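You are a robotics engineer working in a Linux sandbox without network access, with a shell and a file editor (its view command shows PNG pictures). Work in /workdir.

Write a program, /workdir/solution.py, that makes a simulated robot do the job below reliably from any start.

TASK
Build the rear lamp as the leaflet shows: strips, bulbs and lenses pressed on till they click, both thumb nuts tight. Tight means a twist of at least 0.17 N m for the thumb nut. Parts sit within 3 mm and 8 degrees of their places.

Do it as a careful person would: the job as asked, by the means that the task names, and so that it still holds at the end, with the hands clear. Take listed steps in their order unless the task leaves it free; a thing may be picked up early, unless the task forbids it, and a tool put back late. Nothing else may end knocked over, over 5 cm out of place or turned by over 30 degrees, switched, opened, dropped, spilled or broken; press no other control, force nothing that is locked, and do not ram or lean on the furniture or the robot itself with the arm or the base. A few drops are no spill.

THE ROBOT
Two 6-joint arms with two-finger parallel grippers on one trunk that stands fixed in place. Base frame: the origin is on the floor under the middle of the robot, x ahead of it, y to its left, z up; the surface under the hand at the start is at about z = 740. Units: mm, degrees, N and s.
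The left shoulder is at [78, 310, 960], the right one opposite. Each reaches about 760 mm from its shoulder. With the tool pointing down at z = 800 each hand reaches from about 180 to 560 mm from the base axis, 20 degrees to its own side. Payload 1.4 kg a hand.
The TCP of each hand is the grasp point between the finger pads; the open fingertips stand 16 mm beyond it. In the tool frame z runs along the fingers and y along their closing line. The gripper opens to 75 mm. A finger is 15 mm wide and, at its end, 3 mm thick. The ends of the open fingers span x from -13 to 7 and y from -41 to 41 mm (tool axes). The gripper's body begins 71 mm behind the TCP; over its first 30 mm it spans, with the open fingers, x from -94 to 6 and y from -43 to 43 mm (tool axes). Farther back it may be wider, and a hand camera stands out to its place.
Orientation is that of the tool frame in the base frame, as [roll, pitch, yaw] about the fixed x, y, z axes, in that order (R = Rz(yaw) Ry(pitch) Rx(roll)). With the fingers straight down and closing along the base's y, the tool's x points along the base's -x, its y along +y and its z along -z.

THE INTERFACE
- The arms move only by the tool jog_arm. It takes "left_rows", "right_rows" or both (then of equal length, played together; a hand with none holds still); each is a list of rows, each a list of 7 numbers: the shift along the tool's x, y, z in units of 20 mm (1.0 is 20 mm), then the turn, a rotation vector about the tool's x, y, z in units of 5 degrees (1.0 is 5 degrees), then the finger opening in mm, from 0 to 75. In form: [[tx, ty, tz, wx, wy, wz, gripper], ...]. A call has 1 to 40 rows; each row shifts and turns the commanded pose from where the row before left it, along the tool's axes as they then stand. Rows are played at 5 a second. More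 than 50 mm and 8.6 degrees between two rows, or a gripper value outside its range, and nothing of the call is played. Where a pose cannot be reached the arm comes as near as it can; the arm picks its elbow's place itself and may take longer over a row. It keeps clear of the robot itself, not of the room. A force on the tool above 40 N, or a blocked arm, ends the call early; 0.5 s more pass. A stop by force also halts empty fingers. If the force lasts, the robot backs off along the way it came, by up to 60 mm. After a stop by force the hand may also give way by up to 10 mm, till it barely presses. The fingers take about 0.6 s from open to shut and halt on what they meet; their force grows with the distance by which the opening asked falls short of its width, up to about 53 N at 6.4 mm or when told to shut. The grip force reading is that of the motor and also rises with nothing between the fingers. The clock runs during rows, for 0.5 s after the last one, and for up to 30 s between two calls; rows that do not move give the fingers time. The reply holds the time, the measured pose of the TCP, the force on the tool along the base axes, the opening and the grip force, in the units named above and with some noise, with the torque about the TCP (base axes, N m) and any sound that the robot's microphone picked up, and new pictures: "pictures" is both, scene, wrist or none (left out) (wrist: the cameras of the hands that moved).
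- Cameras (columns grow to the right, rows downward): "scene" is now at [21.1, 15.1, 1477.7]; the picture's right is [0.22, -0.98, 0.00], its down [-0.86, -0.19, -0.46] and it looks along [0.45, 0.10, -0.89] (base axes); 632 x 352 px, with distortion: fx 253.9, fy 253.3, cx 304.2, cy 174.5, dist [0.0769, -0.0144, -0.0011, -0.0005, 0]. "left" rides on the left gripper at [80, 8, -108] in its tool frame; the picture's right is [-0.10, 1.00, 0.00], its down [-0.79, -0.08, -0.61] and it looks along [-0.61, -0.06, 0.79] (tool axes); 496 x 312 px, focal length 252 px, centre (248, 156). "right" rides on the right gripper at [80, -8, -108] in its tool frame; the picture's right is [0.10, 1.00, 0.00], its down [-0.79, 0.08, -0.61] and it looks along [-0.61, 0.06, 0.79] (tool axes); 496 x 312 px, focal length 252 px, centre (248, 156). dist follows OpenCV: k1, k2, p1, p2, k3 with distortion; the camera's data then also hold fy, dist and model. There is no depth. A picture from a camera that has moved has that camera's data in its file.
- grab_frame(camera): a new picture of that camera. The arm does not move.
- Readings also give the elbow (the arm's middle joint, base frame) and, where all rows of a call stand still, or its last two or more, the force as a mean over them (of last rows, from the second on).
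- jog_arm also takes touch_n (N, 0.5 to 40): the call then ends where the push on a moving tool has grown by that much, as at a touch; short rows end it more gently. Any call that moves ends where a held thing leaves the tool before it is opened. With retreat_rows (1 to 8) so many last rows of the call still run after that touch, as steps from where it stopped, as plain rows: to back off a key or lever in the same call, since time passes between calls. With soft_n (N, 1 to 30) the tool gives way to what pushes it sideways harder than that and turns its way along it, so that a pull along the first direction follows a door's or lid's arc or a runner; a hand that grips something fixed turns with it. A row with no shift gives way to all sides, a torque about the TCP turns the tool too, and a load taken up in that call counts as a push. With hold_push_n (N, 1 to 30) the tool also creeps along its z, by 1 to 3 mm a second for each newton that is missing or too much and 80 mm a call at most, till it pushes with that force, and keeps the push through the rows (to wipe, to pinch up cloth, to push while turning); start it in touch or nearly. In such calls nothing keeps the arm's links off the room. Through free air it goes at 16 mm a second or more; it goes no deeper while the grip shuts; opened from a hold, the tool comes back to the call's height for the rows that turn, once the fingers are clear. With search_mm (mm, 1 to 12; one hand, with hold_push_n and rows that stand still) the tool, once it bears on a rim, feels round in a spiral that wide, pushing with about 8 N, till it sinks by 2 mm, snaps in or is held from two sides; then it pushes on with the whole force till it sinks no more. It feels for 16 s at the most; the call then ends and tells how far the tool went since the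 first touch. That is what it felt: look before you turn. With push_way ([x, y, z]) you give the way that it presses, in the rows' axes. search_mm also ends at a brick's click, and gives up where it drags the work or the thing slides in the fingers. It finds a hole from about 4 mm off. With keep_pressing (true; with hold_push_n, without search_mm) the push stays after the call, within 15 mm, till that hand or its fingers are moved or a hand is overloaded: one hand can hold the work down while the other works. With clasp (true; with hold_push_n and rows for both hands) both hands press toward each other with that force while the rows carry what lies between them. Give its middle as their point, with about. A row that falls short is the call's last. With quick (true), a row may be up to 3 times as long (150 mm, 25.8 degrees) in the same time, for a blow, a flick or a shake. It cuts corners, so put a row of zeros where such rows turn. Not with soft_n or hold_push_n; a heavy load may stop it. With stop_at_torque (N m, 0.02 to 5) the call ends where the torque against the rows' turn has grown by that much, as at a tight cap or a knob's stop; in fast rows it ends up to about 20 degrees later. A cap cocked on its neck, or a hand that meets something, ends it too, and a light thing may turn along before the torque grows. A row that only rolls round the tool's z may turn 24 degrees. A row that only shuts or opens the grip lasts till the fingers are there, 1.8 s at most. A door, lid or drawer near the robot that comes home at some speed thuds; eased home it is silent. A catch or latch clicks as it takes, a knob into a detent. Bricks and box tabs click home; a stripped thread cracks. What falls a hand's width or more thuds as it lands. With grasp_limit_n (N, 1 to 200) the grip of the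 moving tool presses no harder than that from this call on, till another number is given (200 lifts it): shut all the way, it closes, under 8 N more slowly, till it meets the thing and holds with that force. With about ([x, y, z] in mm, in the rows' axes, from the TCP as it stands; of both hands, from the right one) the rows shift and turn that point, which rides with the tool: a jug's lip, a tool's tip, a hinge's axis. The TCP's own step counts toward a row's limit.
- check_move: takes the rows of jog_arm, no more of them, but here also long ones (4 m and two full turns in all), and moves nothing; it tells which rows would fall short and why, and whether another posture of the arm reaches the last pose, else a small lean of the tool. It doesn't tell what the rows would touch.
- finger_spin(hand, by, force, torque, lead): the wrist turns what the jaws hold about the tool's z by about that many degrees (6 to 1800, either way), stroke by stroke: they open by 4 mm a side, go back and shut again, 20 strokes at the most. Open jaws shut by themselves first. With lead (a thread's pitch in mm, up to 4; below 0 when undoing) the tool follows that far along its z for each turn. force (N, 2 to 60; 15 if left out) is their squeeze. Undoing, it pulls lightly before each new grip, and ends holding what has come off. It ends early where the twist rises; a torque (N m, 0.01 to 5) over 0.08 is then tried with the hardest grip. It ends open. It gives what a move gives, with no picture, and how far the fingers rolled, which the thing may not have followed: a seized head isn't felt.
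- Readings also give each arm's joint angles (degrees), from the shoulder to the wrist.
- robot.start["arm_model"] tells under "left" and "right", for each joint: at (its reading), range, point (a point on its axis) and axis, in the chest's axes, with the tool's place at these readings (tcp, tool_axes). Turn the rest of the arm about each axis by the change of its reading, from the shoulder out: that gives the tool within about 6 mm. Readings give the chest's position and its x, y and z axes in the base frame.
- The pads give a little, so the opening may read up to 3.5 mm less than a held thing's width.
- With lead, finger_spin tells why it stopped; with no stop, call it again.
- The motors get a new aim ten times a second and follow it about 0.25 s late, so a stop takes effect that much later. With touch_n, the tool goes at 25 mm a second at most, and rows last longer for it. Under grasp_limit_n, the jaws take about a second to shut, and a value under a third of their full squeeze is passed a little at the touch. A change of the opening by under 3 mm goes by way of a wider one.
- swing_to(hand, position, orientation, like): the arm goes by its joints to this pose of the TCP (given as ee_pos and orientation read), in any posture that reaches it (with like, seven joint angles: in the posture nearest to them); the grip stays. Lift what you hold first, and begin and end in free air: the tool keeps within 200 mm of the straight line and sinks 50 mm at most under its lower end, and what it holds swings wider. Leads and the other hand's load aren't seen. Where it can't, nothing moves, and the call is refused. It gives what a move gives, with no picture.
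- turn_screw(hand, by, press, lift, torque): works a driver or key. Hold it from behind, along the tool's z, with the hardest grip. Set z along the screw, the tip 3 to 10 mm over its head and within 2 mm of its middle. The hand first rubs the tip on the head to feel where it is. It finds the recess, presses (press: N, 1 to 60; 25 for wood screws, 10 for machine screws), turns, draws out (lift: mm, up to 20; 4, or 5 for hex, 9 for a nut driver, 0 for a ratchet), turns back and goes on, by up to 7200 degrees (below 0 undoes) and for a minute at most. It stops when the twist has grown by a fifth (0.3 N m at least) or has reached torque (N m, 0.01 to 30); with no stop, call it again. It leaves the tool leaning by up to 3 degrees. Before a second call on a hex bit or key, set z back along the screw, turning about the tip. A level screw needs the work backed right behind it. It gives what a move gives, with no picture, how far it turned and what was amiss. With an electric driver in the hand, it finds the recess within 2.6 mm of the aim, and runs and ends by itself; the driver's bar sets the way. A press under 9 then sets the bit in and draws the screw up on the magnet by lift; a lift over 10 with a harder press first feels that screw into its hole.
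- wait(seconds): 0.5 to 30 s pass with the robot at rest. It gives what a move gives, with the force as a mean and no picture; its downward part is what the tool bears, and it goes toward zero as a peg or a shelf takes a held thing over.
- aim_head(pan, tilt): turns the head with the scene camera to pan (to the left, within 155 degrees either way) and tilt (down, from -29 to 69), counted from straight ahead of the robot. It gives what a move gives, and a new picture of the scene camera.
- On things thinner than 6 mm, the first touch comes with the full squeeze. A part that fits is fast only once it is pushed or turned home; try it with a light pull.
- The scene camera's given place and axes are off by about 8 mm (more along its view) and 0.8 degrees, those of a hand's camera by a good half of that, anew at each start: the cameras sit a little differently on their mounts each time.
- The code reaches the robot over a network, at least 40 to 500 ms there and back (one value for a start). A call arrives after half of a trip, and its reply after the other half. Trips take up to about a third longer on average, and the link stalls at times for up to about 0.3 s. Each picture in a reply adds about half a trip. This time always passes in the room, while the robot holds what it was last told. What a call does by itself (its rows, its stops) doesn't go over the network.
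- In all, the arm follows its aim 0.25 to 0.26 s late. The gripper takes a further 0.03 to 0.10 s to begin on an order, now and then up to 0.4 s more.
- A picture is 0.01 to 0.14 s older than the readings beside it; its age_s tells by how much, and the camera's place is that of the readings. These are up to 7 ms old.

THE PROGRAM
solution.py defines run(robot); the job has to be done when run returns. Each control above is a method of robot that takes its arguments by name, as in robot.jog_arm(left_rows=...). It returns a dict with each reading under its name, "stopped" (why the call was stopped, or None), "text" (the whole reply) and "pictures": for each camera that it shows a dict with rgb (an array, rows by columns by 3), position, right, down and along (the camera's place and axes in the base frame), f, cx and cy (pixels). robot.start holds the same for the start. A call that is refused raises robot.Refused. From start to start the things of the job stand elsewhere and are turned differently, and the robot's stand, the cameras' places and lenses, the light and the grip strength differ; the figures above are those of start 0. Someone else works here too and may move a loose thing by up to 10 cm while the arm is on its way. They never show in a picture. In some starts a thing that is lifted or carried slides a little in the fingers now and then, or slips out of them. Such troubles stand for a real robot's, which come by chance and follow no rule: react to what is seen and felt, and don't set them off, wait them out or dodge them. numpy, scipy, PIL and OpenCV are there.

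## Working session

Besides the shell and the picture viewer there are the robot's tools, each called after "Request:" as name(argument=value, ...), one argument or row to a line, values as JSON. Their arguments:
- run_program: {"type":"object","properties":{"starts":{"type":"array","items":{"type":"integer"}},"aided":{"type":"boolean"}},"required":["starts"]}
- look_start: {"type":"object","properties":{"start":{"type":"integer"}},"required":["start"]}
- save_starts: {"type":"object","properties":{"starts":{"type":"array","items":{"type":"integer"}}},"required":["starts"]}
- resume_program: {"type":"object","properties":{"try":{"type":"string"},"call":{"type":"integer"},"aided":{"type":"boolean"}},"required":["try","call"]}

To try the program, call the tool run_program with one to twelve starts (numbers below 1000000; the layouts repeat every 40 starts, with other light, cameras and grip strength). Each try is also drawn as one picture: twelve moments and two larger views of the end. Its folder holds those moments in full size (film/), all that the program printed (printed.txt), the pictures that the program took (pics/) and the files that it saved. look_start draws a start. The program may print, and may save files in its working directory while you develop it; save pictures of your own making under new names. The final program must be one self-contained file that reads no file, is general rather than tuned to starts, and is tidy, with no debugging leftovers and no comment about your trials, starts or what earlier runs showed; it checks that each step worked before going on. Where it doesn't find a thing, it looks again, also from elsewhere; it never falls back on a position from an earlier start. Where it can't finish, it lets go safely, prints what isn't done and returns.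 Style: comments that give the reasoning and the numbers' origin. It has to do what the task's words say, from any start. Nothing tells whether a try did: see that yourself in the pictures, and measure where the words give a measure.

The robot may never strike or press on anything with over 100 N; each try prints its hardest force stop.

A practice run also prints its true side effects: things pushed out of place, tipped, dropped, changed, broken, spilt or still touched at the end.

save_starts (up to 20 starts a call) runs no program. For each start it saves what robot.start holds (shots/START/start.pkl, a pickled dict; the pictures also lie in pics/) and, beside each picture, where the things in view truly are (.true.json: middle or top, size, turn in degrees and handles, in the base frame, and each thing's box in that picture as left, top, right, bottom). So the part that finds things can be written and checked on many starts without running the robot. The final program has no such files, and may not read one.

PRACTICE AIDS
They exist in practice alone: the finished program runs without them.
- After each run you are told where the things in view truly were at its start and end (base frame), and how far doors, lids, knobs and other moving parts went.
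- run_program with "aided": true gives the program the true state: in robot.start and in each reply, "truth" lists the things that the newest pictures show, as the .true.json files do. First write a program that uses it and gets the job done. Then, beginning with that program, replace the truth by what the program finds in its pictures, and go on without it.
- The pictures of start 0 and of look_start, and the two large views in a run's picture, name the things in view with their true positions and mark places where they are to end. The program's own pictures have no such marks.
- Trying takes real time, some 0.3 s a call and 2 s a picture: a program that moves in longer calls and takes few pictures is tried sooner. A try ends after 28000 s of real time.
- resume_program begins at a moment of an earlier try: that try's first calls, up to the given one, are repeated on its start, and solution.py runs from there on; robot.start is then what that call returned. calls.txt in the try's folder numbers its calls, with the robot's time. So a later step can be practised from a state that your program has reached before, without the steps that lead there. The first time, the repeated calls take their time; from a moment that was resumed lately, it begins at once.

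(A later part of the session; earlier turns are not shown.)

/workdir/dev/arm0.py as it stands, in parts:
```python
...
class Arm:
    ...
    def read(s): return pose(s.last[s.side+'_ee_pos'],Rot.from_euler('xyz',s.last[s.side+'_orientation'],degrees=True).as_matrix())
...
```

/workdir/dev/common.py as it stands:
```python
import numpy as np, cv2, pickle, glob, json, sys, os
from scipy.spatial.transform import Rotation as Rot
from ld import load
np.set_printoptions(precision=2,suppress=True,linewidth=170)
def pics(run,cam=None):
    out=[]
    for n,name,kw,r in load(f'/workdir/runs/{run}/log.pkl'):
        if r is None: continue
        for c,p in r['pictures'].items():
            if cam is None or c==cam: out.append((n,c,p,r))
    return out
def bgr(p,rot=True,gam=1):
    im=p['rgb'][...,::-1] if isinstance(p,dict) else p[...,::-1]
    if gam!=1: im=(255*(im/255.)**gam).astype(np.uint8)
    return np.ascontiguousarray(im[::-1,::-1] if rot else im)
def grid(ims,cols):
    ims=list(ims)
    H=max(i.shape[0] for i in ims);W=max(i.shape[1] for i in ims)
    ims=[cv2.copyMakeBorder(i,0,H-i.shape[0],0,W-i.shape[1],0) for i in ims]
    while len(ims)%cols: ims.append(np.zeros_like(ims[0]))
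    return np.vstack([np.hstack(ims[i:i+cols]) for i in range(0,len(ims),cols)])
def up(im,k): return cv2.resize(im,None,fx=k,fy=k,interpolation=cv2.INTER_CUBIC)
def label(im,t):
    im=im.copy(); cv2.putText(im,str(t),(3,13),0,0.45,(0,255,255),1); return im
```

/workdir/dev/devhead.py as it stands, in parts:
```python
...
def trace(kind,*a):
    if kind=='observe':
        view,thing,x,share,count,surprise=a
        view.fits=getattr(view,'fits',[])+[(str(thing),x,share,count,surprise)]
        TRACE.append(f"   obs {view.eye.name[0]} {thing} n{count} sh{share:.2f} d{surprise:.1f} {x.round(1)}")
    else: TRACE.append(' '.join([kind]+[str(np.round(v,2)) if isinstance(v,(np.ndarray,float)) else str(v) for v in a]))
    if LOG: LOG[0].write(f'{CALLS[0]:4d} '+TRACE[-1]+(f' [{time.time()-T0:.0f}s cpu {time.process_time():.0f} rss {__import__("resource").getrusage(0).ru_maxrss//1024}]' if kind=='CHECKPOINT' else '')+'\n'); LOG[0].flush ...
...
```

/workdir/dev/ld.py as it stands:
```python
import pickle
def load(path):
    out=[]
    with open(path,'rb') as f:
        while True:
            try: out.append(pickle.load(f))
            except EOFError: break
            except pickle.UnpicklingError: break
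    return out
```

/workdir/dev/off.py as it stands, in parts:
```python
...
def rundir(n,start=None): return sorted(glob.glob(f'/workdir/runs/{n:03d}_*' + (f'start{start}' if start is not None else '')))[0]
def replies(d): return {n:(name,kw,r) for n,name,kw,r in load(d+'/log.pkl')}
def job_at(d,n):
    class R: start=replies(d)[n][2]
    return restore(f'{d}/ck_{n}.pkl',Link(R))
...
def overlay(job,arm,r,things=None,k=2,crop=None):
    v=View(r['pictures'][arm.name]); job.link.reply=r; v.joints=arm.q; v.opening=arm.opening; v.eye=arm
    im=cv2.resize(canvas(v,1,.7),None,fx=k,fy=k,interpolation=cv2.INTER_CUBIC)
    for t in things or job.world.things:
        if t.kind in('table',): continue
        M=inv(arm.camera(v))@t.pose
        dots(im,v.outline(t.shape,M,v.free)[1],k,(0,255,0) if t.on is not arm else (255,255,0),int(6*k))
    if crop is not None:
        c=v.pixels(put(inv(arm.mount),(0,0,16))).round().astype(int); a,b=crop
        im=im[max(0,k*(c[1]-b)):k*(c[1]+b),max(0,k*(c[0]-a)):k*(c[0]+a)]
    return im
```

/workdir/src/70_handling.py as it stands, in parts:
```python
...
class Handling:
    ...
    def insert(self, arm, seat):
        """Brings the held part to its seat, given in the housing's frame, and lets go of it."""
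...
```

Request:
run_program(
  starts=[156,145,148,139,159,123,127,147,124,130],
  aided=true,
)

```text
start 156: the program ran to its end; ended at 1661 s after 562 calls; force stops 1, the hardest at 40 N; side effects: none; picture: runs/029_start156/film.png
truly, at the start (base frame, mm): lamp housing middle [461.0, 247.0, 764.0], turned -92.0 degrees; reflector cup middle [621.0, 399.0, 747.0], turned -156.0 degrees; reflector cup middle [524.0, 531.0, 747.0], turned -31.0 degrees; reflector cup middle [382.0, -197.0, 747.0], turned -108.0 degrees; reflector cup middle [575.0, 92.0, 747.0], turned -42.0 degrees; bezel middle [315.0, 269.0, 744.0], turned -82.0 degrees; orange bulb middle [400.0, -7.0, 757.0], turned 178.0 degrees; orange lens middle [701.0, 676.0, 760.0], turned -73.0 degrees; red bulb middle [622.0, -160.0, 757.0], turned 82.0 degrees; red lens middle [331.0, 716.0, 760.0], turned 154.0 degrees; white bulb middle [543.0, 23.0, 757.0], turned -172.0 degrees; clear lens middle [308.0, 582.0, 760.0], turned -94.0 degrees; red bulb middle [284.0, 26.0, 757.0], turned -88.0 degrees; red lens middle [629.0, 251.0, 760.0], turned -162.0 degrees; thumb nut middle [339.0, -44.0, 747.0], turned -15.0 degrees; reflex strip middle [379.0, 513.0, 747.0], turned 170.0 degrees
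truly, at the end (base frame, mm): lamp housing middle [458.0, 244.0, 764.0], turned -92.0 degrees; reflector cup middle [480.0, 354.0, 771.0], turned -156.0 degrees; reflector cup middle [475.0, 207.0, 771.0], turned -77.0 degrees; reflector cup middle [472.0, 132.0, 771.0], turned -79.0 degrees; reflector cup middle [478.0, 280.0, 771.0], turned -14.0 degrees; bezel middle [315.0, 269.0, 744.0], turned -82.0 degrees; orange bulb middle [481.0, 355.0, 781.0], turned -94.0 degrees; orange lens middle [701.0, 676.0, 760.0], turned -73.0 degrees; red bulb middle [472.0, 133.0, 781.0], turned 85.0 degrees; red lens middle [331.0, 716.0, 760.0], turned 154.0 degrees; white bulb middle [475.0, 207.0, 781.0], turned -93.0 degrees; clear lens middle [308.0, 582.0, 760.0], turned -94.0 degrees; red bulb middle [478.0, 281.0, 781.0], turned -91.0 degrees; red lens middle [629.0, 251.0, 760.0], turned -162.0 degrees; thumb nut middle [339.0, -44.0, 747.0], turned -15.0 degrees; reflex strip middle [413.0, 146.0, 771.0], turned 88.0 degrees
the strip isn't where it was; trying again
no orange lens is to be seen; trying again
no orange lens is to be seen; trying again
no orange lens is to be seen; trying again
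no orange lens is to be seen; trying again
no orange lens is to be seen; trying again
no orange lens is to be seen; trying again
no orange lens is to be seen
Giving up: no orange lens is to be seen.
Not done: orange lens, red lens, white lens, red lens, bezel, nut, nut

start 145: the program ran to its end; ended at 411 s after 184 calls; force stops 0; side effects: none; picture: runs/029_start145/film.png
truly, at the start (base frame, mm): lamp housing middle [502.0, 288.0, 764.0], turned -91.0 degrees; reflector cup middle [559.0, 622.0, 747.0], turned -141.0 degrees; reflector cup middle [653.0, 684.0, 747.0], turned -105.0 degrees; reflector cup middle [559.0, -122.0, 747.0], turned -25.0 degrees; reflector cup middle [390.0, -74.0, 747.0], turned -120.0 degrees; bezel middle [320.0, 312.0, 744.0], turned -87.0 degrees; orange bulb middle [620.0, 157.0, 757.0], turned -155.0 degrees; orange lens middle [469.0, 647.0, 760.0], turned -95.0 degrees; red bulb middle [267.0, -22.0, 757.0], turned 116.0 degrees; red lens middle [310.0, 787.0, 760.0], turned 12.0 degrees; white bulb middle [348.0, -200.0, 757.0], turned -25.0 degrees; clear lens middle [305.0, 581.0, 760.0], turned -80.0 degrees; red bulb middle [406.0, 19.0, 757.0], turned -79.0 degrees; red lens middle [652.0, 526.0, 760.0], turned -103.0 degrees; thumb nut middle [607.0, 324.0, 747.0], turned -127.0 degrees; reflex strip middle [500.0, 782.0, 747.0], turned 2.0 degrees
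truly, at the end (base frame, mm): lamp housing middle [502.0, 288.0, 764.0], turned -91.0 degrees; reflector cup middle [523.0, 399.0, 771.0], turned -157.0 degrees; reflector cup middle [653.0, 684.0, 747.0], turned -105.0 degrees; reflector cup middle [534.0, 251.0, 778.0], turned 25.0 degrees; reflector cup middle [520.0, 325.0, 771.0], turned -106.0 degrees; bezel middle [320.0, 312.0, 744.0], turned -87.0 degrees; orange bulb middle [620.0, 157.0, 757.0], turned -155.0 degrees; orange lens middle [469.0, 647.0, 760.0], turned -95.0 degrees; red bulb middle [267.0, -22.0, 757.0], turned 116.0 degrees; red lens middle [310.0, 787.0, 760.0], turned 12.0 degrees; white bulb middle [348.0, -200.0, 757.0], turned -25.0 degrees; clear lens middle [305.0, 581.0, 760.0], turned -80.0 degrees; red bulb middle [406.0, 19.0, 757.0], turned -79.0 degrees; red lens middle [652.0, 526.0, 760.0], turned -103.0 degrees; thumb nut middle [607.0, 324.0, 747.0], turned -127.0 degrees; reflex strip middle [459.0, 189.0, 771.0], turned -91.0 degrees
the cup doesn't show clearly; trying again
the cup doesn't show clearly; trying again
the cup isn't where it was; trying again
the cup isn't where it was; trying again
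the cup is out of the hands' reach; trying again
the cup is out of the hands' reach; trying again
the cup is out of the hands' reach; trying again
the cup is out of the hands' reach; trying again
the cup is out of the hands' reach
Giving up: the cup is out of the hands' reach.
Not done: cup, orange bulb, red bulb, white bulb, red bulb, orange lens, red lens, white lens, red lens, bezel, nut, nut

start 148: the program ran to its end; ended at 117 s after 55 calls; force stops 0; side effects: none; picture: runs/029_start148/film.png
truly, at the start (base frame, mm): lamp housing middle [272.0, 484.0, 764.0], turned -45.0 degrees; reflector cup middle [266.0, 670.0, 747.0], turned -149.0 degrees; reflector cup middle [455.0, 493.0, 747.0], turned 93.0 degrees; reflector cup middle [410.0, 230.0, 747.0], turned 72.0 degrees; bezel middle [161.0, 378.0, 744.0], turned -47.0 degrees; orange bulb middle [291.0, 344.0, 757.0], turned -50.0 degrees; orange lens middle [335.0, 605.0, 760.0], turned -33.0 degrees; red bulb middle [446.0, 34.0, 757.0], turned -14.0 degrees; red lens middle [-62.0, 578.0, 760.0], turned -4.0 degrees; white bulb middle [649.0, 219.0, 757.0], turned -121.0 degrees; red bulb middle [643.0, 412.0, 757.0], turned 119.0 degrees; red lens middle [-81.0, 710.0, 760.0], turned -113.0 degrees; thumb nut middle [504.0, 377.0, 747.0], turned -137.0 degrees; reflex strip middle [-4.0, 785.0, 747.0], turned 84.0 degrees; thumb nut middle [649.0, 476.0, 747.0], turned -138.0 degrees; reflex strip middle [389.0, 102.0, 747.0], turned -51.0 degrees
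truly, at the end (base frame, mm): lamp housing middle [272.0, 484.0, 764.0], turned -45.0 degrees; reflector cup middle [186.0, 801.0, 747.0], turned 44.0 degrees; reflector cup middle [266.0, 670.0, 747.0], turned -149.0 degrees; reflector cup middle [455.0, 493.0, 747.0], turned 93.0 degrees; reflector cup middle [410.0, 230.0, 747.0], turned 72.0 degrees; bezel middle [161.0, 378.0, 744.0], turned -47.0 degrees; orange bulb middle [291.0, 344.0, 757.0], turned -50.0 degrees; orange lens middle [335.0, 605.0, 760.0], turned -33.0 degrees; red bulb middle [446.0, 34.0, 757.0], turned -14.0 degrees; red lens middle [-62.0, 578.0, 760.0], turned -4.0 degrees; white bulb middle [649.0, 219.0, 757.0], turned -121.0 degrees; clear lens middle [88.0, 663.0, 760.0], turned 57.0 degrees; red bulb middle [643.0, 412.0, 757.0], turned 119.0 degrees; red lens middle [-81.0, 710.0, 760.0], turned -113.0 degrees; thumb nut middle [504.0, 377.0, 747.0], turned -137.0 degrees; reflex strip middle [-4.0, 785.0, 747.0], turned 84.0 degrees
the left arm was stopped on its way; trying again
the left arm was stopped on its way; trying again
the left arm was stopped on its way; trying again
the left arm was stopped on its way; trying again
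the left arm was stopped on its way; trying again
the left arm was stopped on its way; trying again
the left arm was stopped on its way
Giving up: the left arm was stopped on its way.
Not done: strip, strip, cup, cup, cup, cup, orange bulb, red bulb, white bulb, red bulb, orange lens, red lens, white lens, red lens, bezel, nut, nut

start 139: the program ran to its end; ended at 384 s after 161 calls; force stops 0; side effects: none; picture: runs/029_start139/film.png
truly, at the start (base frame, mm): lamp housing middle [485.0, 100.0, 764.0], turned -90.0 degrees; reflector cup middle [782.0, 305.0, 747.0], turned -43.0 degrees; reflector cup middle [614.0, 266.0, 747.0], turned 167.0 degrees; reflector cup middle [619.0, -385.0, 747.0], turned -72.0 degrees; reflector cup middle [556.0, -156.0, 747.0], turned 39.0 degrees; bezel middle [311.0, 131.0, 744.0], turned -96.0 degrees; orange bulb middle [294.0, -192.0, 757.0], turned -117.0 degrees; orange lens middle [615.0, 126.0, 760.0], turned -131.0 degrees; red bulb middle [262.0, 153.0, 757.0], turned 156.0 degrees; red lens middle [658.0, 555.0, 760.0], turned -72.0 degrees; white bulb middle [668.0, -204.0, 757.0], turned 175.0 degrees; clear lens middle [540.0, 474.0, 760.0], turned -45.0 degrees; red bulb middle [628.0, -26.0, 757.0], turned -48.0 degrees; red lens middle [311.0, 370.0, 760.0], turned 172.0 degrees; thumb nut middle [397.0, -2.0, 747.0], turned 176.0 degrees; reflex strip middle [317.0, 531.0, 747.0], turned 90.0 degrees
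truly, at the end (base frame, mm): lamp housing middle [485.0, 100.0, 764.0], turned -90.0 degrees; reflector cup middle [782.0, 305.0, 747.0], turned -43.0 degrees; reflector cup middle [504.0, 211.0, 771.0], turned 153.0 degrees; reflector cup middle [619.0, -385.0, 747.0], turned -72.0 degrees; reflector cup middle [556.0, -156.0, 747.0], turned 39.0 degrees; bezel middle [311.0, 131.0, 744.0], turned -96.0 degrees; orange bulb middle [294.0, -192.0, 757.0], turned -117.0 degrees; orange lens middle [615.0, 126.0, 760.0], turned -131.0 degrees; red bulb middle [262.0, 153.0, 757.0], turned 156.0 degrees; red lens middle [658.0, 555.0, 760.0], turned -72.0 degrees; white bulb middle [668.0, -204.0, 757.0], turned 175.0 degrees; clear lens middle [540.0, 474.0, 760.0], turned -45.0 degrees; red bulb middle [628.0, -26.0, 757.0], turned -48.0 degrees; red lens middle [311.0, 370.0, 760.0], turned 172.0 degrees; thumb nut middle [397.0, -2.0, 747.0], turned 176.0 degrees; reflex strip middle [444.0, 200.0, 771.0], turned -90.0 degrees
the cup doesn't show clearly; trying again
the cup doesn't show clearly; trying again
the cup doesn't show clearly; trying again
the cup doesn't show clearly; trying again
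the cup doesn't show clearly; trying again
the cup doesn't show clearly; trying again
the cup doesn't show clearly
Giving up: the cup doesn't show clearly.
Not done: cup, cup, cup, orange bulb, red bulb, white bulb, red bulb, orange lens, red lens, white lens, red lens, bezel, nut, nut

start 159: the program ran to its end; ended at 372 s after 152 calls; force stops 0; side effects: none; picture: runs/029_start159/film.png
truly, at the start (base frame, mm): lamp housing middle [435.0, 250.0, 764.0], turned -90.0 degrees; reflector cup middle [380.0, 757.0, 747.0], turned -47.0 degrees; reflector cup middle [508.0, 488.0, 747.0], turned -90.0 degrees; reflector cup middle [289.0, -143.0, 747.0], turned -155.0 degrees; reflector cup middle [535.0, -205.0, 747.0], turned 107.0 degrees; bezel middle [561.0, 237.0, 744.0], turned 87.0 degrees; orange bulb middle [520.0, -11.0, 757.0], turned 120.0 degrees; orange lens middle [590.0, 486.0, 760.0], turned 44.0 degrees; red bulb middle [362.0, -160.0, 757.0], turned 51.0 degrees; red lens middle [382.0, 600.0, 760.0], turned -73.0 degrees; white bulb middle [258.0, 31.0, 757.0], turned 103.0 degrees; clear lens middle [237.0, 460.0, 760.0], turned 16.0 degrees; red bulb middle [364.0, -76.0, 757.0], turned 26.0 degrees; red lens middle [268.0, 249.0, 760.0], turned 82.0 degrees; thumb nut middle [571.0, -72.0, 747.0], turned 80.0 degrees; reflex strip middle [263.0, 597.0, 747.0], turned -84.0 degrees
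truly, at the end (base frame, mm): lamp housing middle [435.0, 250.0, 764.0], turned -90.0 degrees; reflector cup middle [380.0, 757.0, 747.0], turned -47.0 degrees; reflector cup middle [452.0, 361.0, 771.0], turned -104.0 degrees; reflector cup middle [452.0, 287.0, 771.0], turned -95.0 degrees; reflector cup middle [535.0, -205.0, 747.0], turned 107.0 degrees; bezel middle [561.0, 237.0, 744.0], turned 87.0 degrees; orange bulb middle [520.0, -11.0, 757.0], turned 120.0 degrees; orange lens middle [590.0, 486.0, 760.0], turned 44.0 degrees; red bulb middle [362.0, -160.0, 757.0], turned 51.0 degrees; red lens middle [382.0, 600.0, 760.0], turned -73.0 degrees; white bulb middle [258.0, 31.0, 757.0], turned 103.0 degrees; clear lens middle [237.0, 460.0, 760.0], turned 16.0 degrees; red bulb middle [364.0, -76.0, 757.0], turned 26.0 degrees; red lens middle [268.0, 249.0, 760.0], turned 82.0 degrees; thumb nut middle [571.0, -72.0, 747.0], turned 80.0 degrees; reflex strip middle [394.0, 350.0, 771.0], turned -90.0 degrees
the cup doesn't show clearly; trying again
the cup doesn't show clearly; trying again
the cup doesn't show clearly; trying again
the cup doesn't show clearly; trying again
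the cup doesn't show clearly; trying again
the cup doesn't show clearly; trying again
the cup doesn't show clearly
Giving up: the cup doesn't show clearly.
Not done: cup, cup, orange bulb, red bulb, white bulb, red bulb, orange lens, red lens, white lens, red lens, bezel, nut, nut

start 123: the program ran to its end; ended at 18 s after 9 calls; force stops 0; side effects: none; picture: runs/029_start123/film.png
truly, at the start (base frame, mm): lamp housing middle [529.0, 199.0, 764.0], turned 91.0 degrees; reflector cup middle [521.0, 516.0, 747.0], turned -104.0 degrees; reflector cup middle [613.0, 483.0, 747.0], turned -121.0 degrees; reflector cup middle [418.0, -96.0, 747.0], turned -7.0 degrees; reflector cup middle [359.0, -317.0, 747.0], turned 109.0 degrees; bezel middle [315.0, 179.0, 744.0], turned -86.0 degrees; orange bulb middle [627.0, -239.0, 757.0], turned -173.0 degrees; orange lens middle [399.0, 468.0, 760.0], turned 59.0 degrees; red bulb middle [460.0, -30.0, 757.0], turned -178.0 degrees; red lens middle [401.0, 634.0, 760.0], turned 93.0 degrees; white bulb middle [397.0, 97.0, 757.0], turned 38.0 degrees; clear lens middle [412.0, 313.0, 760.0], turned 82.0 degrees; red bulb middle [417.0, 23.0, 757.0], turned 177.0 degrees; red lens middle [609.0, 598.0, 760.0], turned 48.0 degrees; thumb nut middle [517.0, -54.0, 747.0], turned 107.0 degrees; reflex strip middle [300.0, 455.0, 747.0], turned -108.0 degrees
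truly, at the end (base frame, mm): lamp housing middle [529.0, 199.0, 764.0], turned 91.0 degrees; reflector cup middle [521.0, 516.0, 747.0], turned -104.0 degrees; reflector cup middle [613.0, 483.0, 747.0], turned -121.0 degrees; reflector cup middle [418.0, -96.0, 747.0], turned -7.0 degrees; reflector cup middle [359.0, -317.0, 747.0], turned 109.0 degrees; bezel middle [315.0, 179.0, 744.0], turned -86.0 degrees; orange bulb middle [627.0, -239.0, 757.0], turned -173.0 degrees; orange lens middle [399.0, 468.0, 760.0], turned 59.0 degrees; red bulb middle [460.0, -30.0, 757.0], turned -178.0 degrees; red lens middle [401.0, 634.0, 760.0], turned 93.0 degrees; white bulb middle [397.0, 97.0, 757.0], turned 38.0 degrees; clear lens middle [412.0, 313.0, 760.0], turned 82.0 degrees; red bulb middle [417.0, 23.0, 757.0], turned 177.0 degrees; red lens middle [609.0, 598.0, 760.0], turned 48.0 degrees; thumb nut middle [517.0, -54.0, 747.0], turned 107.0 degrees; reflex strip middle [300.0, 455.0, 747.0], turned -108.0 degrees
Giving up: the housing isn't in sight.
Not done: strip, strip, cup, cup, cup, cup, orange bulb, red bulb, white bulb, red bulb, orange lens, red lens, white lens, red lens, bezel, nut, nut

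start 127: the program ran to its end; ended at 197 s after 80 calls; force stops 5, the hardest at 40 N; side effects: none; picture: runs/029_start127/film.png
truly, at the start (base frame, mm): lamp housing middle [480.0, 225.0, 764.0], turned -95.0 degrees; reflector cup middle [463.0, 492.0, 747.0], turned -97.0 degrees; reflector cup middle [610.0, 338.0, 747.0], turned 97.0 degrees; reflector cup middle [579.0, -159.0, 747.0], turned 62.0 degrees; reflector cup middle [340.0, -237.0, 747.0], turned 7.0 degrees; bezel middle [297.0, 245.0, 744.0], turned -87.0 degrees; orange bulb middle [584.0, 170.0, 757.0], turned -2.0 degrees; orange lens middle [597.0, 646.0, 760.0], turned 102.0 degrees; red bulb middle [640.0, 109.0, 757.0], turned -109.0 degrees; red lens middle [592.0, 516.0, 760.0], turned 24.0 degrees; white bulb middle [636.0, -42.0, 757.0], turned 87.0 degrees; clear lens middle [364.0, 522.0, 760.0], turned -153.0 degrees; red bulb middle [497.0, -63.0, 763.0], turned -124.0 degrees; red lens middle [445.0, 622.0, 760.0], turned -121.0 degrees; thumb nut middle [570.0, -89.0, 747.0], turned 96.0 degrees; reflex strip middle [273.0, 515.0, 747.0], turned -90.0 degrees
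truly, at the end (base frame, mm): lamp housing middle [480.0, 225.0, 764.0], turned -95.0 degrees; reflector cup middle [463.0, 492.0, 747.0], turned -97.0 degrees; reflector cup middle [610.0, 338.0, 747.0], turned 97.0 degrees; reflector cup middle [579.0, -159.0, 747.0], turned 62.0 degrees; reflector cup middle [340.0, -237.0, 747.0], turned 7.0 degrees; bezel middle [297.0, 245.0, 744.0], turned -87.0 degrees; orange bulb middle [584.0, 170.0, 757.0], turned -2.0 degrees; orange lens middle [597.0, 646.0, 760.0], turned 102.0 degrees; red bulb middle [640.0, 109.0, 757.0], turned -109.0 degrees; red lens middle [592.0, 516.0, 760.0], turned 24.0 degrees; white bulb middle [636.0, -42.0, 757.0], turned 87.0 degrees; clear lens middle [364.0, 522.0, 760.0], turned -153.0 degrees; red bulb middle [497.0, -63.0, 763.0], turned -124.0 degrees; red lens middle [445.0, 622.0, 760.0], turned -121.0 degrees; thumb nut middle [570.0, -89.0, 747.0], turned 96.0 degrees; reflex strip middle [448.0, 328.0, 771.0], turned -95.0 degrees
the cup isn't where it was; trying again
the left arm was stopped on its way; trying again
the left arm was stopped on its way; trying again
the left arm was stopped on its way; trying again
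the left arm was stopped on its way; trying again
the left arm was stopped on its way; trying again
the left arm was stopped on its way
Giving up: the left arm was stopped on its way.
Not done: cup, cup, cup, cup, orange bulb, red bulb, white bulb, red bulb, orange lens, red lens, white lens, red lens, bezel, nut, nut

start 147: the program ran to its end; ended at 334 s after 158 calls; force stops 0; side effects: none; picture: runs/029_start147/film.png
truly, at the start (base frame, mm): lamp housing middle [385.0, 150.0, 764.0], turned -90.0 degrees; reflector cup middle [434.0, 439.0, 747.0], turned -161.0 degrees; reflector cup middle [516.0, 409.0, 747.0], turned -10.0 degrees; reflector cup middle [482.0, -110.0, 747.0], turned 162.0 degrees; reflector cup middle [292.0, -172.0, 747.0], turned -178.0 degrees; bezel middle [200.0, 154.0, 744.0], turned -87.0 degrees; orange bulb middle [282.0, -246.0, 757.0], turned 41.0 degrees; orange lens middle [310.0, 414.0, 760.0], turned 29.0 degrees; red bulb middle [286.0, 68.0, 757.0], turned 97.0 degrees; red lens middle [507.0, 283.0, 760.0], turned -95.0 degrees; white bulb middle [499.0, 25.0, 757.0], turned -31.0 degrees; clear lens middle [216.0, 435.0, 760.0], turned 32.0 degrees; red bulb middle [225.0, -290.0, 757.0], turned -143.0 degrees; red lens middle [359.0, 583.0, 760.0], turned 173.0 degrees; thumb nut middle [578.0, -292.0, 747.0], turned 166.0 degrees; reflex strip middle [222.0, 586.0, 747.0], turned 149.0 degrees
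truly, at the end (base frame, mm): lamp housing middle [385.0, 150.0, 764.0], turned -90.0 degrees; reflector cup middle [404.0, 261.0, 771.0], turned 169.0 degrees; reflector cup middle [404.0, 187.0, 771.0], turned -40.0 degrees; reflector cup middle [403.0, 112.0, 771.0], turned 177.0 degrees; reflector cup middle [403.0, 39.0, 771.0], turned -164.0 degrees; bezel middle [200.0, 154.0, 744.0], turned -87.0 degrees; orange bulb middle [282.0, -246.0, 757.0], turned 41.0 degrees; orange lens middle [310.0, 414.0, 760.0], turned 29.0 degrees; red bulb middle [286.0, 68.0, 757.0], turned 97.0 degrees; red lens middle [507.0, 283.0, 760.0], turned -95.0 degrees; white bulb middle [499.0, 25.0, 757.0], turned -31.0 degrees; clear lens middle [216.0, 435.0, 760.0], turned 32.0 degrees; red bulb middle [225.0, -290.0, 757.0], turned -143.0 degrees; red lens middle [359.0, 583.0, 760.0], turned 173.0 degrees; thumb nut middle [578.0, -292.0, 747.0], turned 166.0 degrees; reflex strip middle [344.0, 250.0, 771.0], turned -90.0 degrees
the cup doesn't show clearly; trying again
the left arm was stopped on its way; trying again
the left arm was stopped on its way; trying again
the left arm was stopped on its way; trying again
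the left arm was stopped on its way; trying again
the left arm was stopped on its way; trying again
the left arm was stopped on its way; trying again
the left arm was stopped on its way
Giving up: the left arm was stopped on its way.
Not done: orange bulb, red bulb, white bulb, red bulb, orange lens, red lens, white lens, red lens, bezel, nut, nut

start 124: the program ran to its end; ended at 391 s after 196 calls; force stops 0; side effects: none; picture: runs/029_start124/film.png
truly, at the start (base frame, mm): lamp housing middle [385.0, 250.0, 764.0], turned -90.0 degrees; reflector cup middle [363.0, 533.0, 747.0], turned -33.0 degrees; reflector cup middle [437.0, 618.0, 747.0], turned -112.0 degrees; reflector cup middle [549.0, -207.0, 747.0], turned -105.0 degrees; reflector cup middle [456.0, -269.0, 747.0], turned -40.0 degrees; bezel middle [230.0, 224.0, 744.0], turned -87.0 degrees; orange bulb middle [533.0, -106.0, 757.0], turned 20.0 degrees; orange lens middle [505.0, 344.0, 760.0], turned -111.0 degrees; red bulb middle [510.0, 218.0, 757.0], turned -79.0 degrees; white bulb middle [294.0, 220.0, 757.0], turned -14.0 degrees; clear lens middle [532.0, 665.0, 760.0], turned -73.0 degrees; red bulb middle [508.0, 167.0, 757.0], turned 91.0 degrees; red lens middle [234.0, 481.0, 760.0], turned 66.0 degrees; thumb nut middle [535.0, -14.0, 747.0], turned -112.0 degrees; reflex strip middle [455.0, 519.0, 747.0], turned -127.0 degrees; thumb nut middle [465.0, 1.0, 747.0], turned -92.0 degrees
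truly, at the end (base frame, mm): lamp housing middle [385.0, 250.0, 764.0], turned -90.0 degrees; reflector cup middle [402.0, 362.0, 771.0], turned -63.0 degrees; reflector cup middle [402.0, 288.0, 771.0], turned -156.0 degrees; reflector cup middle [201.0, -20.0, 747.0], turned 15.0 degrees; reflector cup middle [456.0, -269.0, 747.0], turned -40.0 degrees; bezel middle [230.0, 224.0, 744.0], turned -87.0 degrees; orange bulb middle [533.0, -106.0, 757.0], turned 20.0 degrees; orange lens middle [505.0, 344.0, 760.0], turned -111.0 degrees; red bulb middle [510.0, 218.0, 757.0], turned -79.0 degrees; red lens middle [185.0, 590.0, 760.0], turned 75.0 degrees; white bulb middle [294.0, 220.0, 757.0], turned -14.0 degrees; clear lens middle [532.0, 665.0, 760.0], turned -73.0 degrees; red bulb middle [508.0, 167.0, 757.0], turned 91.0 degrees; red lens middle [234.0, 481.0, 760.0], turned 66.0 degrees; thumb nut middle [535.0, -14.0, 747.0], turned -112.0 degrees; reflex strip middle [344.0, 350.0, 771.0], turned -90.0 degrees
the cup doesn't go in; trying again
the cup doesn't show clearly; trying again
the cup doesn't show clearly; trying again
the cup doesn't show clearly; trying again
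the cup doesn't show clearly; trying again
the cup doesn't show clearly; trying again
the cup doesn't show clearly
Giving up: the cup doesn't show clearly.
Not done: cup, cup, orange bulb, red bulb, white bulb, red bulb, orange lens, red lens, white lens, red lens, bezel, nut, nut

start 130: the program ran to its end; ended at 1789 s after 593 calls; force stops 0; side effects: none; picture: runs/029_start130/film.png
truly, at the start (base frame, mm): lamp housing middle [433.0, 223.0, 764.0], turned -90.0 degrees; reflector cup middle [579.0, 344.0, 747.0], turned -169.0 degrees; reflector cup middle [525.0, 542.0, 747.0], turned -134.0 degrees; reflector cup middle [247.0, -32.0, 747.0], turned -84.0 degrees; reflector cup middle [387.0, -309.0, 747.0], turned 110.0 degrees; bezel middle [274.0, 206.0, 744.0], turned -94.0 degrees; orange bulb middle [545.0, -109.0, 757.0], turned -119.0 degrees; orange lens middle [429.0, 484.0, 760.0], turned -87.0 degrees; red bulb middle [292.0, 254.0, 757.0], turned -83.0 degrees; white bulb middle [344.0, 203.0, 757.0], turned -77.0 degrees; clear lens middle [305.0, 521.0, 760.0], turned 125.0 degrees; red bulb middle [321.0, 120.0, 757.0], turned -168.0 degrees; red lens middle [391.0, 675.0, 760.0], turned 84.0 degrees; thumb nut middle [539.0, 183.0, 747.0], turned 109.0 degrees; reflex strip middle [501.0, 653.0, 747.0], turned 72.0 degrees; thumb nut middle [486.0, -19.0, 747.0], turned 161.0 degrees
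truly, at the end (base frame, mm): lamp housing middle [433.0, 222.0, 764.0], turned -90.0 degrees; reflector cup middle [451.0, 334.0, 771.0], turned -169.0 degrees; reflector cup middle [451.0, 260.0, 771.0], turned -179.0 degrees; reflector cup middle [451.0, 186.0, 771.0], turned -42.0 degrees; reflector cup middle [452.0, 112.0, 771.0], turned 156.0 degrees; bezel middle [274.0, 206.0, 744.0], turned -94.0 degrees; orange bulb middle [450.0, 334.0, 781.0], turned -86.0 degrees; orange lens middle [429.0, 484.0, 760.0], turned -87.0 degrees; red bulb middle [292.0, 254.0, 757.0], turned -83.0 degrees; red lens middle [263.0, 627.0, 760.0], turned -5.0 degrees; white bulb middle [452.0, 186.0, 781.0], turned -87.0 degrees; clear lens middle [305.0, 521.0, 760.0], turned 125.0 degrees; red bulb middle [451.0, 260.0, 781.0], turned -92.0 degrees; red lens middle [391.0, 675.0, 760.0], turned 84.0 degrees; thumb nut middle [539.0, 183.0, 747.0], turned 109.0 degrees; reflex strip middle [391.0, 322.0, 771.0], turned 91.0 degrees
no red bulb is to be seen; trying again
no red bulb is to be seen; trying again
no red bulb is to be seen; trying again
no red bulb is to be seen; trying again
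no red bulb is to be seen; trying again
no red bulb is to be seen; trying again
no red bulb is to be seen
Giving up: no red bulb is to be seen.
Not done: red bulb, orange lens, red lens, white lens, red lens, bezel, nut, nut
```

```bash
cd /workdir; cat > dev/tr.sh <<'E'
#!/bin/bash
# tr.sh RUN START FROM TO [grep pattern]
awk -v a=$3 -v b=$4 '$1>=a && $1<=b' runs/$(printf %03d $1)_start$2/trace.txt | grep -E "${5:-.}" | sed -E 's/ (Mz|g)=[-0-9.]+//g; s/jog_arm //; s/ +/ /g' | cut -c1-${W:-200}
E
chmod +x dev/tr.sh; for s in 148 147 127; do echo == $s; grep -n "stopped\|reach\|plan\|TROUBLE" runs/029_start$s/trace.txt | sed -E 's/ (Mz|g|o)=[-0-9.]+//g; s/jog_arm //; s/ +/ /g' | tail -16 | head -7 | cut -c1-420; done; grep -h "CHECKPOINT" runs/029_start130/trace.txt | tail -1
```

```text
== 148
37: 11 l 9 t=23.7 p=[175.1, 433.0, 880.2] F=[0.5, 0.3, 0.4] left hand out of reach, approached as far as the arm can: row 5 (row 5: the arm would meet the robot's body; short by 3.0 mm and 2.0 degrees)
38: 11 TROUBLE the left arm was stopped on its way
74: 18 l 9 t=38.8 p=[173.0, 436.2, 880.6] F=[-0.7, -0.3, 0.8] left hand out of reach, approached as far as the arm can: row 6 (row 6: the arm would meet the robot's body; short by 8.0 mm and 8.0 degrees)
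75: 18 TROUBLE the left arm was stopped on its way
109: 25 l 9 t=53.8 p=[171.4, 437.8, 880.9] F=[1.3, 0.6, -0.6] left hand out of reach, approached as far as the arm can: row 6 (row 6: the arm would meet the robot's body; short by 8.0 mm and 8.0 degrees)
110: 25 TROUBLE the left arm was stopped on its way
144: 32 l 9 t=68.9 p=[172.9, 437.4, 880.8] F=[1.8, 0.0, -0.7] left hand out of reach, approached as far as the arm can: row 6 (row 6: the arm would meet the robot's body; short by 9.0 mm and 8.0 degrees)
== 147
634: 151 TROUBLE the left arm was stopped on its way
635: 151 plan orange bulb left direct 30.0 [ 282.06 -247.44 740.28]
636: 152 l 2 t=317.9 p=[267.1, -202.9, 860.4] F=[-1.5, 1.8, 0.5] left hand out of reach, approached as far as the arm can: row 1 (row 1: the arm would meet the other arm; short by 35.0 mm and 1.0 degrees)
637: 152 TROUBLE the left arm was stopped on its way
638: 152 plan orange bulb left direct 30.0 [ 282.06 -247.44 740.28]
639: 153 l 2 t=319.8 p=[267.1, -202.9, 860.4] F=[-0.8, 2.1, -0.4] left hand out of reach, approached as far as the arm can: row 1 (row 1: the arm would meet the other arm; short by 35.0 mm and 1.0 degrees)
640: 153 TROUBLE the left arm was stopped on its way
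== 127
445: 73 TROUBLE the left arm was stopped on its way
446: 73 plan cup left direct 47.0 [ 576.93 -170.04 739.8 ]
447: 74 l 2 t=179.2 p=[438.1, -88.8, 890.4] F=[4.6, -5.2, 1.2] stopped in row 2 (left hand): the force on the tool passed its limit at 40 N (the readings are from after the stop); the commanded pose is now the measured one
448: 74 TROUBLE the left arm was stopped on its way
449: 74 plan cup left direct 47.0 [ 576.93 -170.04 739.8 ]
450: 75 l 2 t=181.6 p=[436.5, -84.5, 868.2] F=[0.6, -1.0, -2.7] stopped in row 2 (left hand): the force on the tool passed its limit at 40 N (the readings are from after the stop); the commanded pose is now the measured one
451: 75 TROUBLE the left arm was stopped on its way
 231 CHECKPOINT white bulb on [468s cpu 42 rss 125]
```

```bash
cd /workdir; W=260 dev/tr.sh 29 127 60 74 "l [0-9]+ |r [0-9]+ |plan|TROUB|forget|discover" | tail -26; W=230 dev/tr.sh 29 147 146 151 "jog|plan|TROUB"; W=230 dev/tr.sh 29 148 0 11 "jog|overview|TROUB|mount"
```

```text
 66 l 1 t=154.9 p=[429.4, 108.7, 807.0] F=[0.4, 0.4, -0.7] o=31.7
 67 l 4 t=156.5 p=[431.2, 118.7, 847.9] F=[-0.9, -0.8, -1.1] o=31.7
 67 plan cup left direct 10.0 [612.05 327.76 739.89]
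 68 l 13 t=161.3 p=[601.8, 335.7, 829.3] F=[-6.3, 0.1, 0.5] o=56.8
 68 forget orange bulb [585.04 160.02] 0.53 0.0
 68 forget cup [612.05 327.76] 1.0 -0.09
 68 TROUBLE the cup isn't where it was
 69 l 3 t=162.9 p=[602.8, 335.7, 830.8] F=[-4.31, -0.26, -0.2] o=56.8
 70 l 6 t=164.9 p=[592.8, 336.1, 879.6] F=[6.0, 0.4, 0.9] o=56.8
 71 l 9 t=168.0 p=[477.0, 344.5, 944.6] F=[2.0, -0.1, 0.4] o=14.9
 71 forget white lens [369.35 514.65] 1.0 0.21
 71 forget red lens [596.44 505.37] 0.65 -0.28
 71 forget cup [467.77 483.15] 1.0 0.0
 71 discover white lens [330.32 491.32 740. ] []
 71 discover cup [421.92 457.99 740.01] []
 72 l 8 t=171.1 p=[476.5, 347.0, 945.3] F=[2.4, -0.1, 0.0] o=14.9
 72 discover red lens [596.29 505.78 739.98] []
 72 discover cup [611.57 328.46 740. ] []
 72 discover orange bulb [585.2 160.34 740. ] []
 72 plan cup left direct 47.0 [ 576.93 -170.04 739.8 ]
 73 l 13 t=176.7 p=[452.8, -101.9, 896.7] F=[-15.5, 16.2, -12.1] o=57.4 stopped in row 13 (left hand): the arm was blocked; the commanded pose is now the measured one
 73 TROUBLE the left arm was stopped on its way
 73 plan cup left direct 47.0 [ 576.93 -170.04 739.8 ]
 74 l 2 t=179.2 p=[438.1, -88.8, 890.4] F=[4.6, -5.2, 1.2] o=57.4 stopped in row 2 (left hand): the force on the tool passed its limit at 40 N (the readings are from after the stop); the commanded pose is now the measured one
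 74 TROUBLE the left arm was stopped on its way
 74 plan cup left direct 47.0 [ 576.93 -170.04 739.8 ]
 146 r 3 t=298.8 p=[398.8, 29.7, 833.8] F=[1.9, 1.8, -0.3] o=51.0
 146 plan orange bulb left direct 30.0 [ 282.06 -247.44 740.28]
 147 r 11 t=302.9 p=[289.6, -298.1, 1000.6] F=[1.9, -0.8, 1.9] o=51.0
 148 l 36 t=310.7 p=[285.3, -209.5, 837.8] F=[-1.3, 4.5, 0.5] o=30.7 left hand out of reach, approached as far as the arm can: row 35 (row 35: the arm would meet the other arm; short by 28.0 mm and 3.0 degrees)
 148 TROUBLE the left arm was stopped on its way
 149 l 3 t=312.0 p=[285.3, -209.5, 838.0] F=[-0.51, 0.83, 0.52] o=30.7
 150 l 6 t=313.8 p=[276.0, -185.5, 881.4] F=[1.7, -3.4, -0.9] o=30.7
 150 plan orange bulb left direct 30.0 [ 282.06 -247.44 740.28]
 151 l 3 t=315.9 p=[267.1, -202.8, 860.4] F=[-1.7, 3.0, -0.2] o=30.7 left hand out of reach, approached as far as the arm can: row 2 (row 2: the arm would meet the other arm; short by 31.0 mm and 1.0 degrees)
 151 TROUBLE the left arm was stopped on its way
 151 plan orange bulb left direct 30.0 [ 282.06 -247.44 740.28]
 1 l 11 t=2.8 p=[79.2, 517.4, 979.3] F=[0.2, -2.1, -0.9] o=74.9
 2 r 9 t=5.2 p=[288.4, -298.7, 1000.1] F=[2.6, 0.7, 2.2] o=74.9
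 4 overview 0.95 0.67 0.95 [(array([276.84, 482.59]), -45.36125009724608), (array([340.18, 547.08]), -45.579127228697494), (array([423.37, 621.74]), -43.10407568121632)]
 5 l 12 t=11.3 p=[341.4, 402.7, 1147.7] F=[0.6, 1.2, -0.9] o=74.9
 6 l 2 t=12.3 p=[342.0, 402.5, 1149.6] F=[-0.6, 0.9, -1.1] o=45.1
 7 l 2 t=13.6 p=[342.6, 402.9, 1151.2] F=[-1.0, -0.1, -0.9] o=14.9
 7 mount [ 82.3 7.86 -106.7 ] 0.97
 8 l 9 t=16.1 p=[217.7, 434.2, 922.1] F=[0.8, 0.5, 1.1] o=14.9
 9 l 7 t=18.3 p=[225.7, 439.3, 866.6] F=[-0.7, -1.5, 0.7] o=14.9
 10 l 13 t=21.8 p=[225.1, 440.3, 868.0] F=[-0.2, -1.5, 0.7] o=14.9
 11 l 9 t=23.7 p=[175.1, 433.0, 880.2] F=[0.5, 0.3, 0.4] o=14.9 left hand out of reach, approached as far as the arm can: row 5 (row 5: the arm would meet the robot's body; short by 3.0 mm and 2.0 degrees)
 11 TROUBLE the left arm was stopped on its way
```

View /workdir/runs/029_start127/film.png

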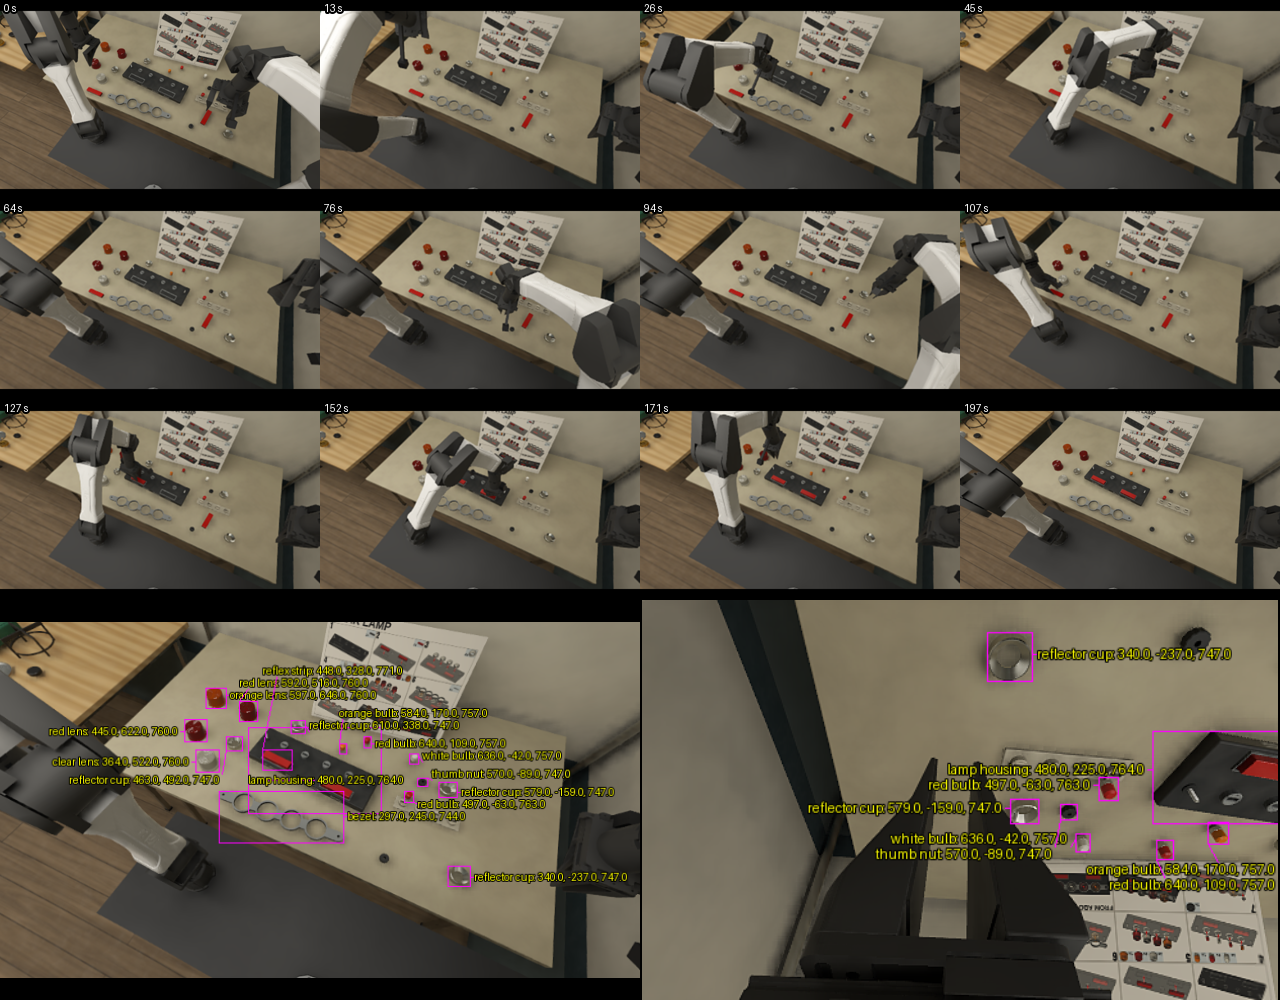

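```bash
cd /workdir; cat > dev/ov.py <<'E'
# ov.py RUN START CK call call ... : overlay of the world at checkpoint CK on the pictures of these calls
exec(open('/workdir/dev/off.py').read())
run,start,ck,*calls=map(int,sys.argv[1:])
d=rundir(run,start); R=replies(d); job=job_at(d,ck); ims=[]
for n in calls:
    r=R[n][2]
    for name in r['pictures']:
        if name=='scene': continue
        arm=job.arms[name=='right']
        im=overlay(job,arm,r,k=2); im=cv2.resize(im,(640,403),interpolation=cv2.INTER_AREA)
        cv2.putText(im,f"{n} age {r['pictures'][name].get('age_s')}",(4,14),0,.5,(0,255,255),1); ims.append(im)
while len(ims)%2: ims.append(0*ims[0])
cv2.imwrite('/workdir/v/a.png',np.vstack([np.hstack(ims[i:i+2]) for i in range(0,len(ims),2)]))
E
python dev/ov.py 29 127 67 68 71 72 73; python - <<'E'
import sys; sys.path.insert(0,'/workdir/dev')
from common import load
for n,name,kw,r in load('/workdir/runs/029_start127/log.pkl'):
    if 67<=n<=75: print(n,r['left_joint angles'],r['left_elbow'],r['left_orientation'],r['right_ee_pos'],r['right_elbow'])
E
```

```text
67 [27.9, 28.3, 0.0, 99.4, 39.7, 80.7, -67.9] [188.0, 232.1, 1192.9] [171.6, 13.2, 82.3] [290.8, -294.6, 996.7] [44.1, -301.1, 1222.0]
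68 [-3.4, 62.7, 0.0, 43.5, 55.0, 90.0, -4.5] [314.2, 315.0, 1080.9] [178.4, 18.9, 178.6] [290.9, -294.5, 996.7] [44.1, -301.1, 1222.0]
69 [-3.4, 62.7, 0.0, 43.1, 55.1, 90.0, -4.5] [314.2, 315.0, 1080.9] [178.4, 19.1, 178.6] [290.9, -294.6, 996.7] [44.1, -301.1, 1222.0]
70 [-3.5, 58.7, 0.0, 39.5, 62.6, 90.0, -4.6] [304.9, 314.8, 1097.1] [178.4, 19.1, 178.6] [290.9, -294.6, 996.7] [44.1, -301.1, 1222.0]
71 [-4.1, 19.2, 0.0, 91.0, 48.3, 106.1, 48.3] [166.0, 308.1, 1209.1] [-173.5, 25.9, -123.1] [290.9, -294.6, 996.7] [44.1, -301.1, 1222.0]
72 [-5.8, 16.1, 0.0, 96.0, 39.4, 91.3, -1.3] [153.0, 309.0, 1214.1] [178.0, 28.5, -175.7] [290.9, -294.6, 996.7] [44.1, -301.1, 1222.0]
73 [46.0, 63.0, 0.0, 28.4, 64.3, 95.0, 14.7] [237.0, 116.1, 1080.1] [-178.3, 24.7, 150.2] [290.7, -294.6, 996.7] [44.1, -301.1, 1222.0]
74 [46.1, 61.7, 0.0, 31.6, 66.8, 95.0, 14.8] [234.9, 118.1, 1085.1] [-179.5, 20.5, 149.6] [290.7, -294.6, 996.6] [44.1, -301.1, 1222.0]
75 [46.0, 64.5, 0.0, 30.8, 67.6, 94.9, 14.7] [240.0, 113.8, 1074.0] [179.7, 17.8, 149.4] [290.6, -294.6, 996.5] [44.1, -301.1, 1222.0]
```

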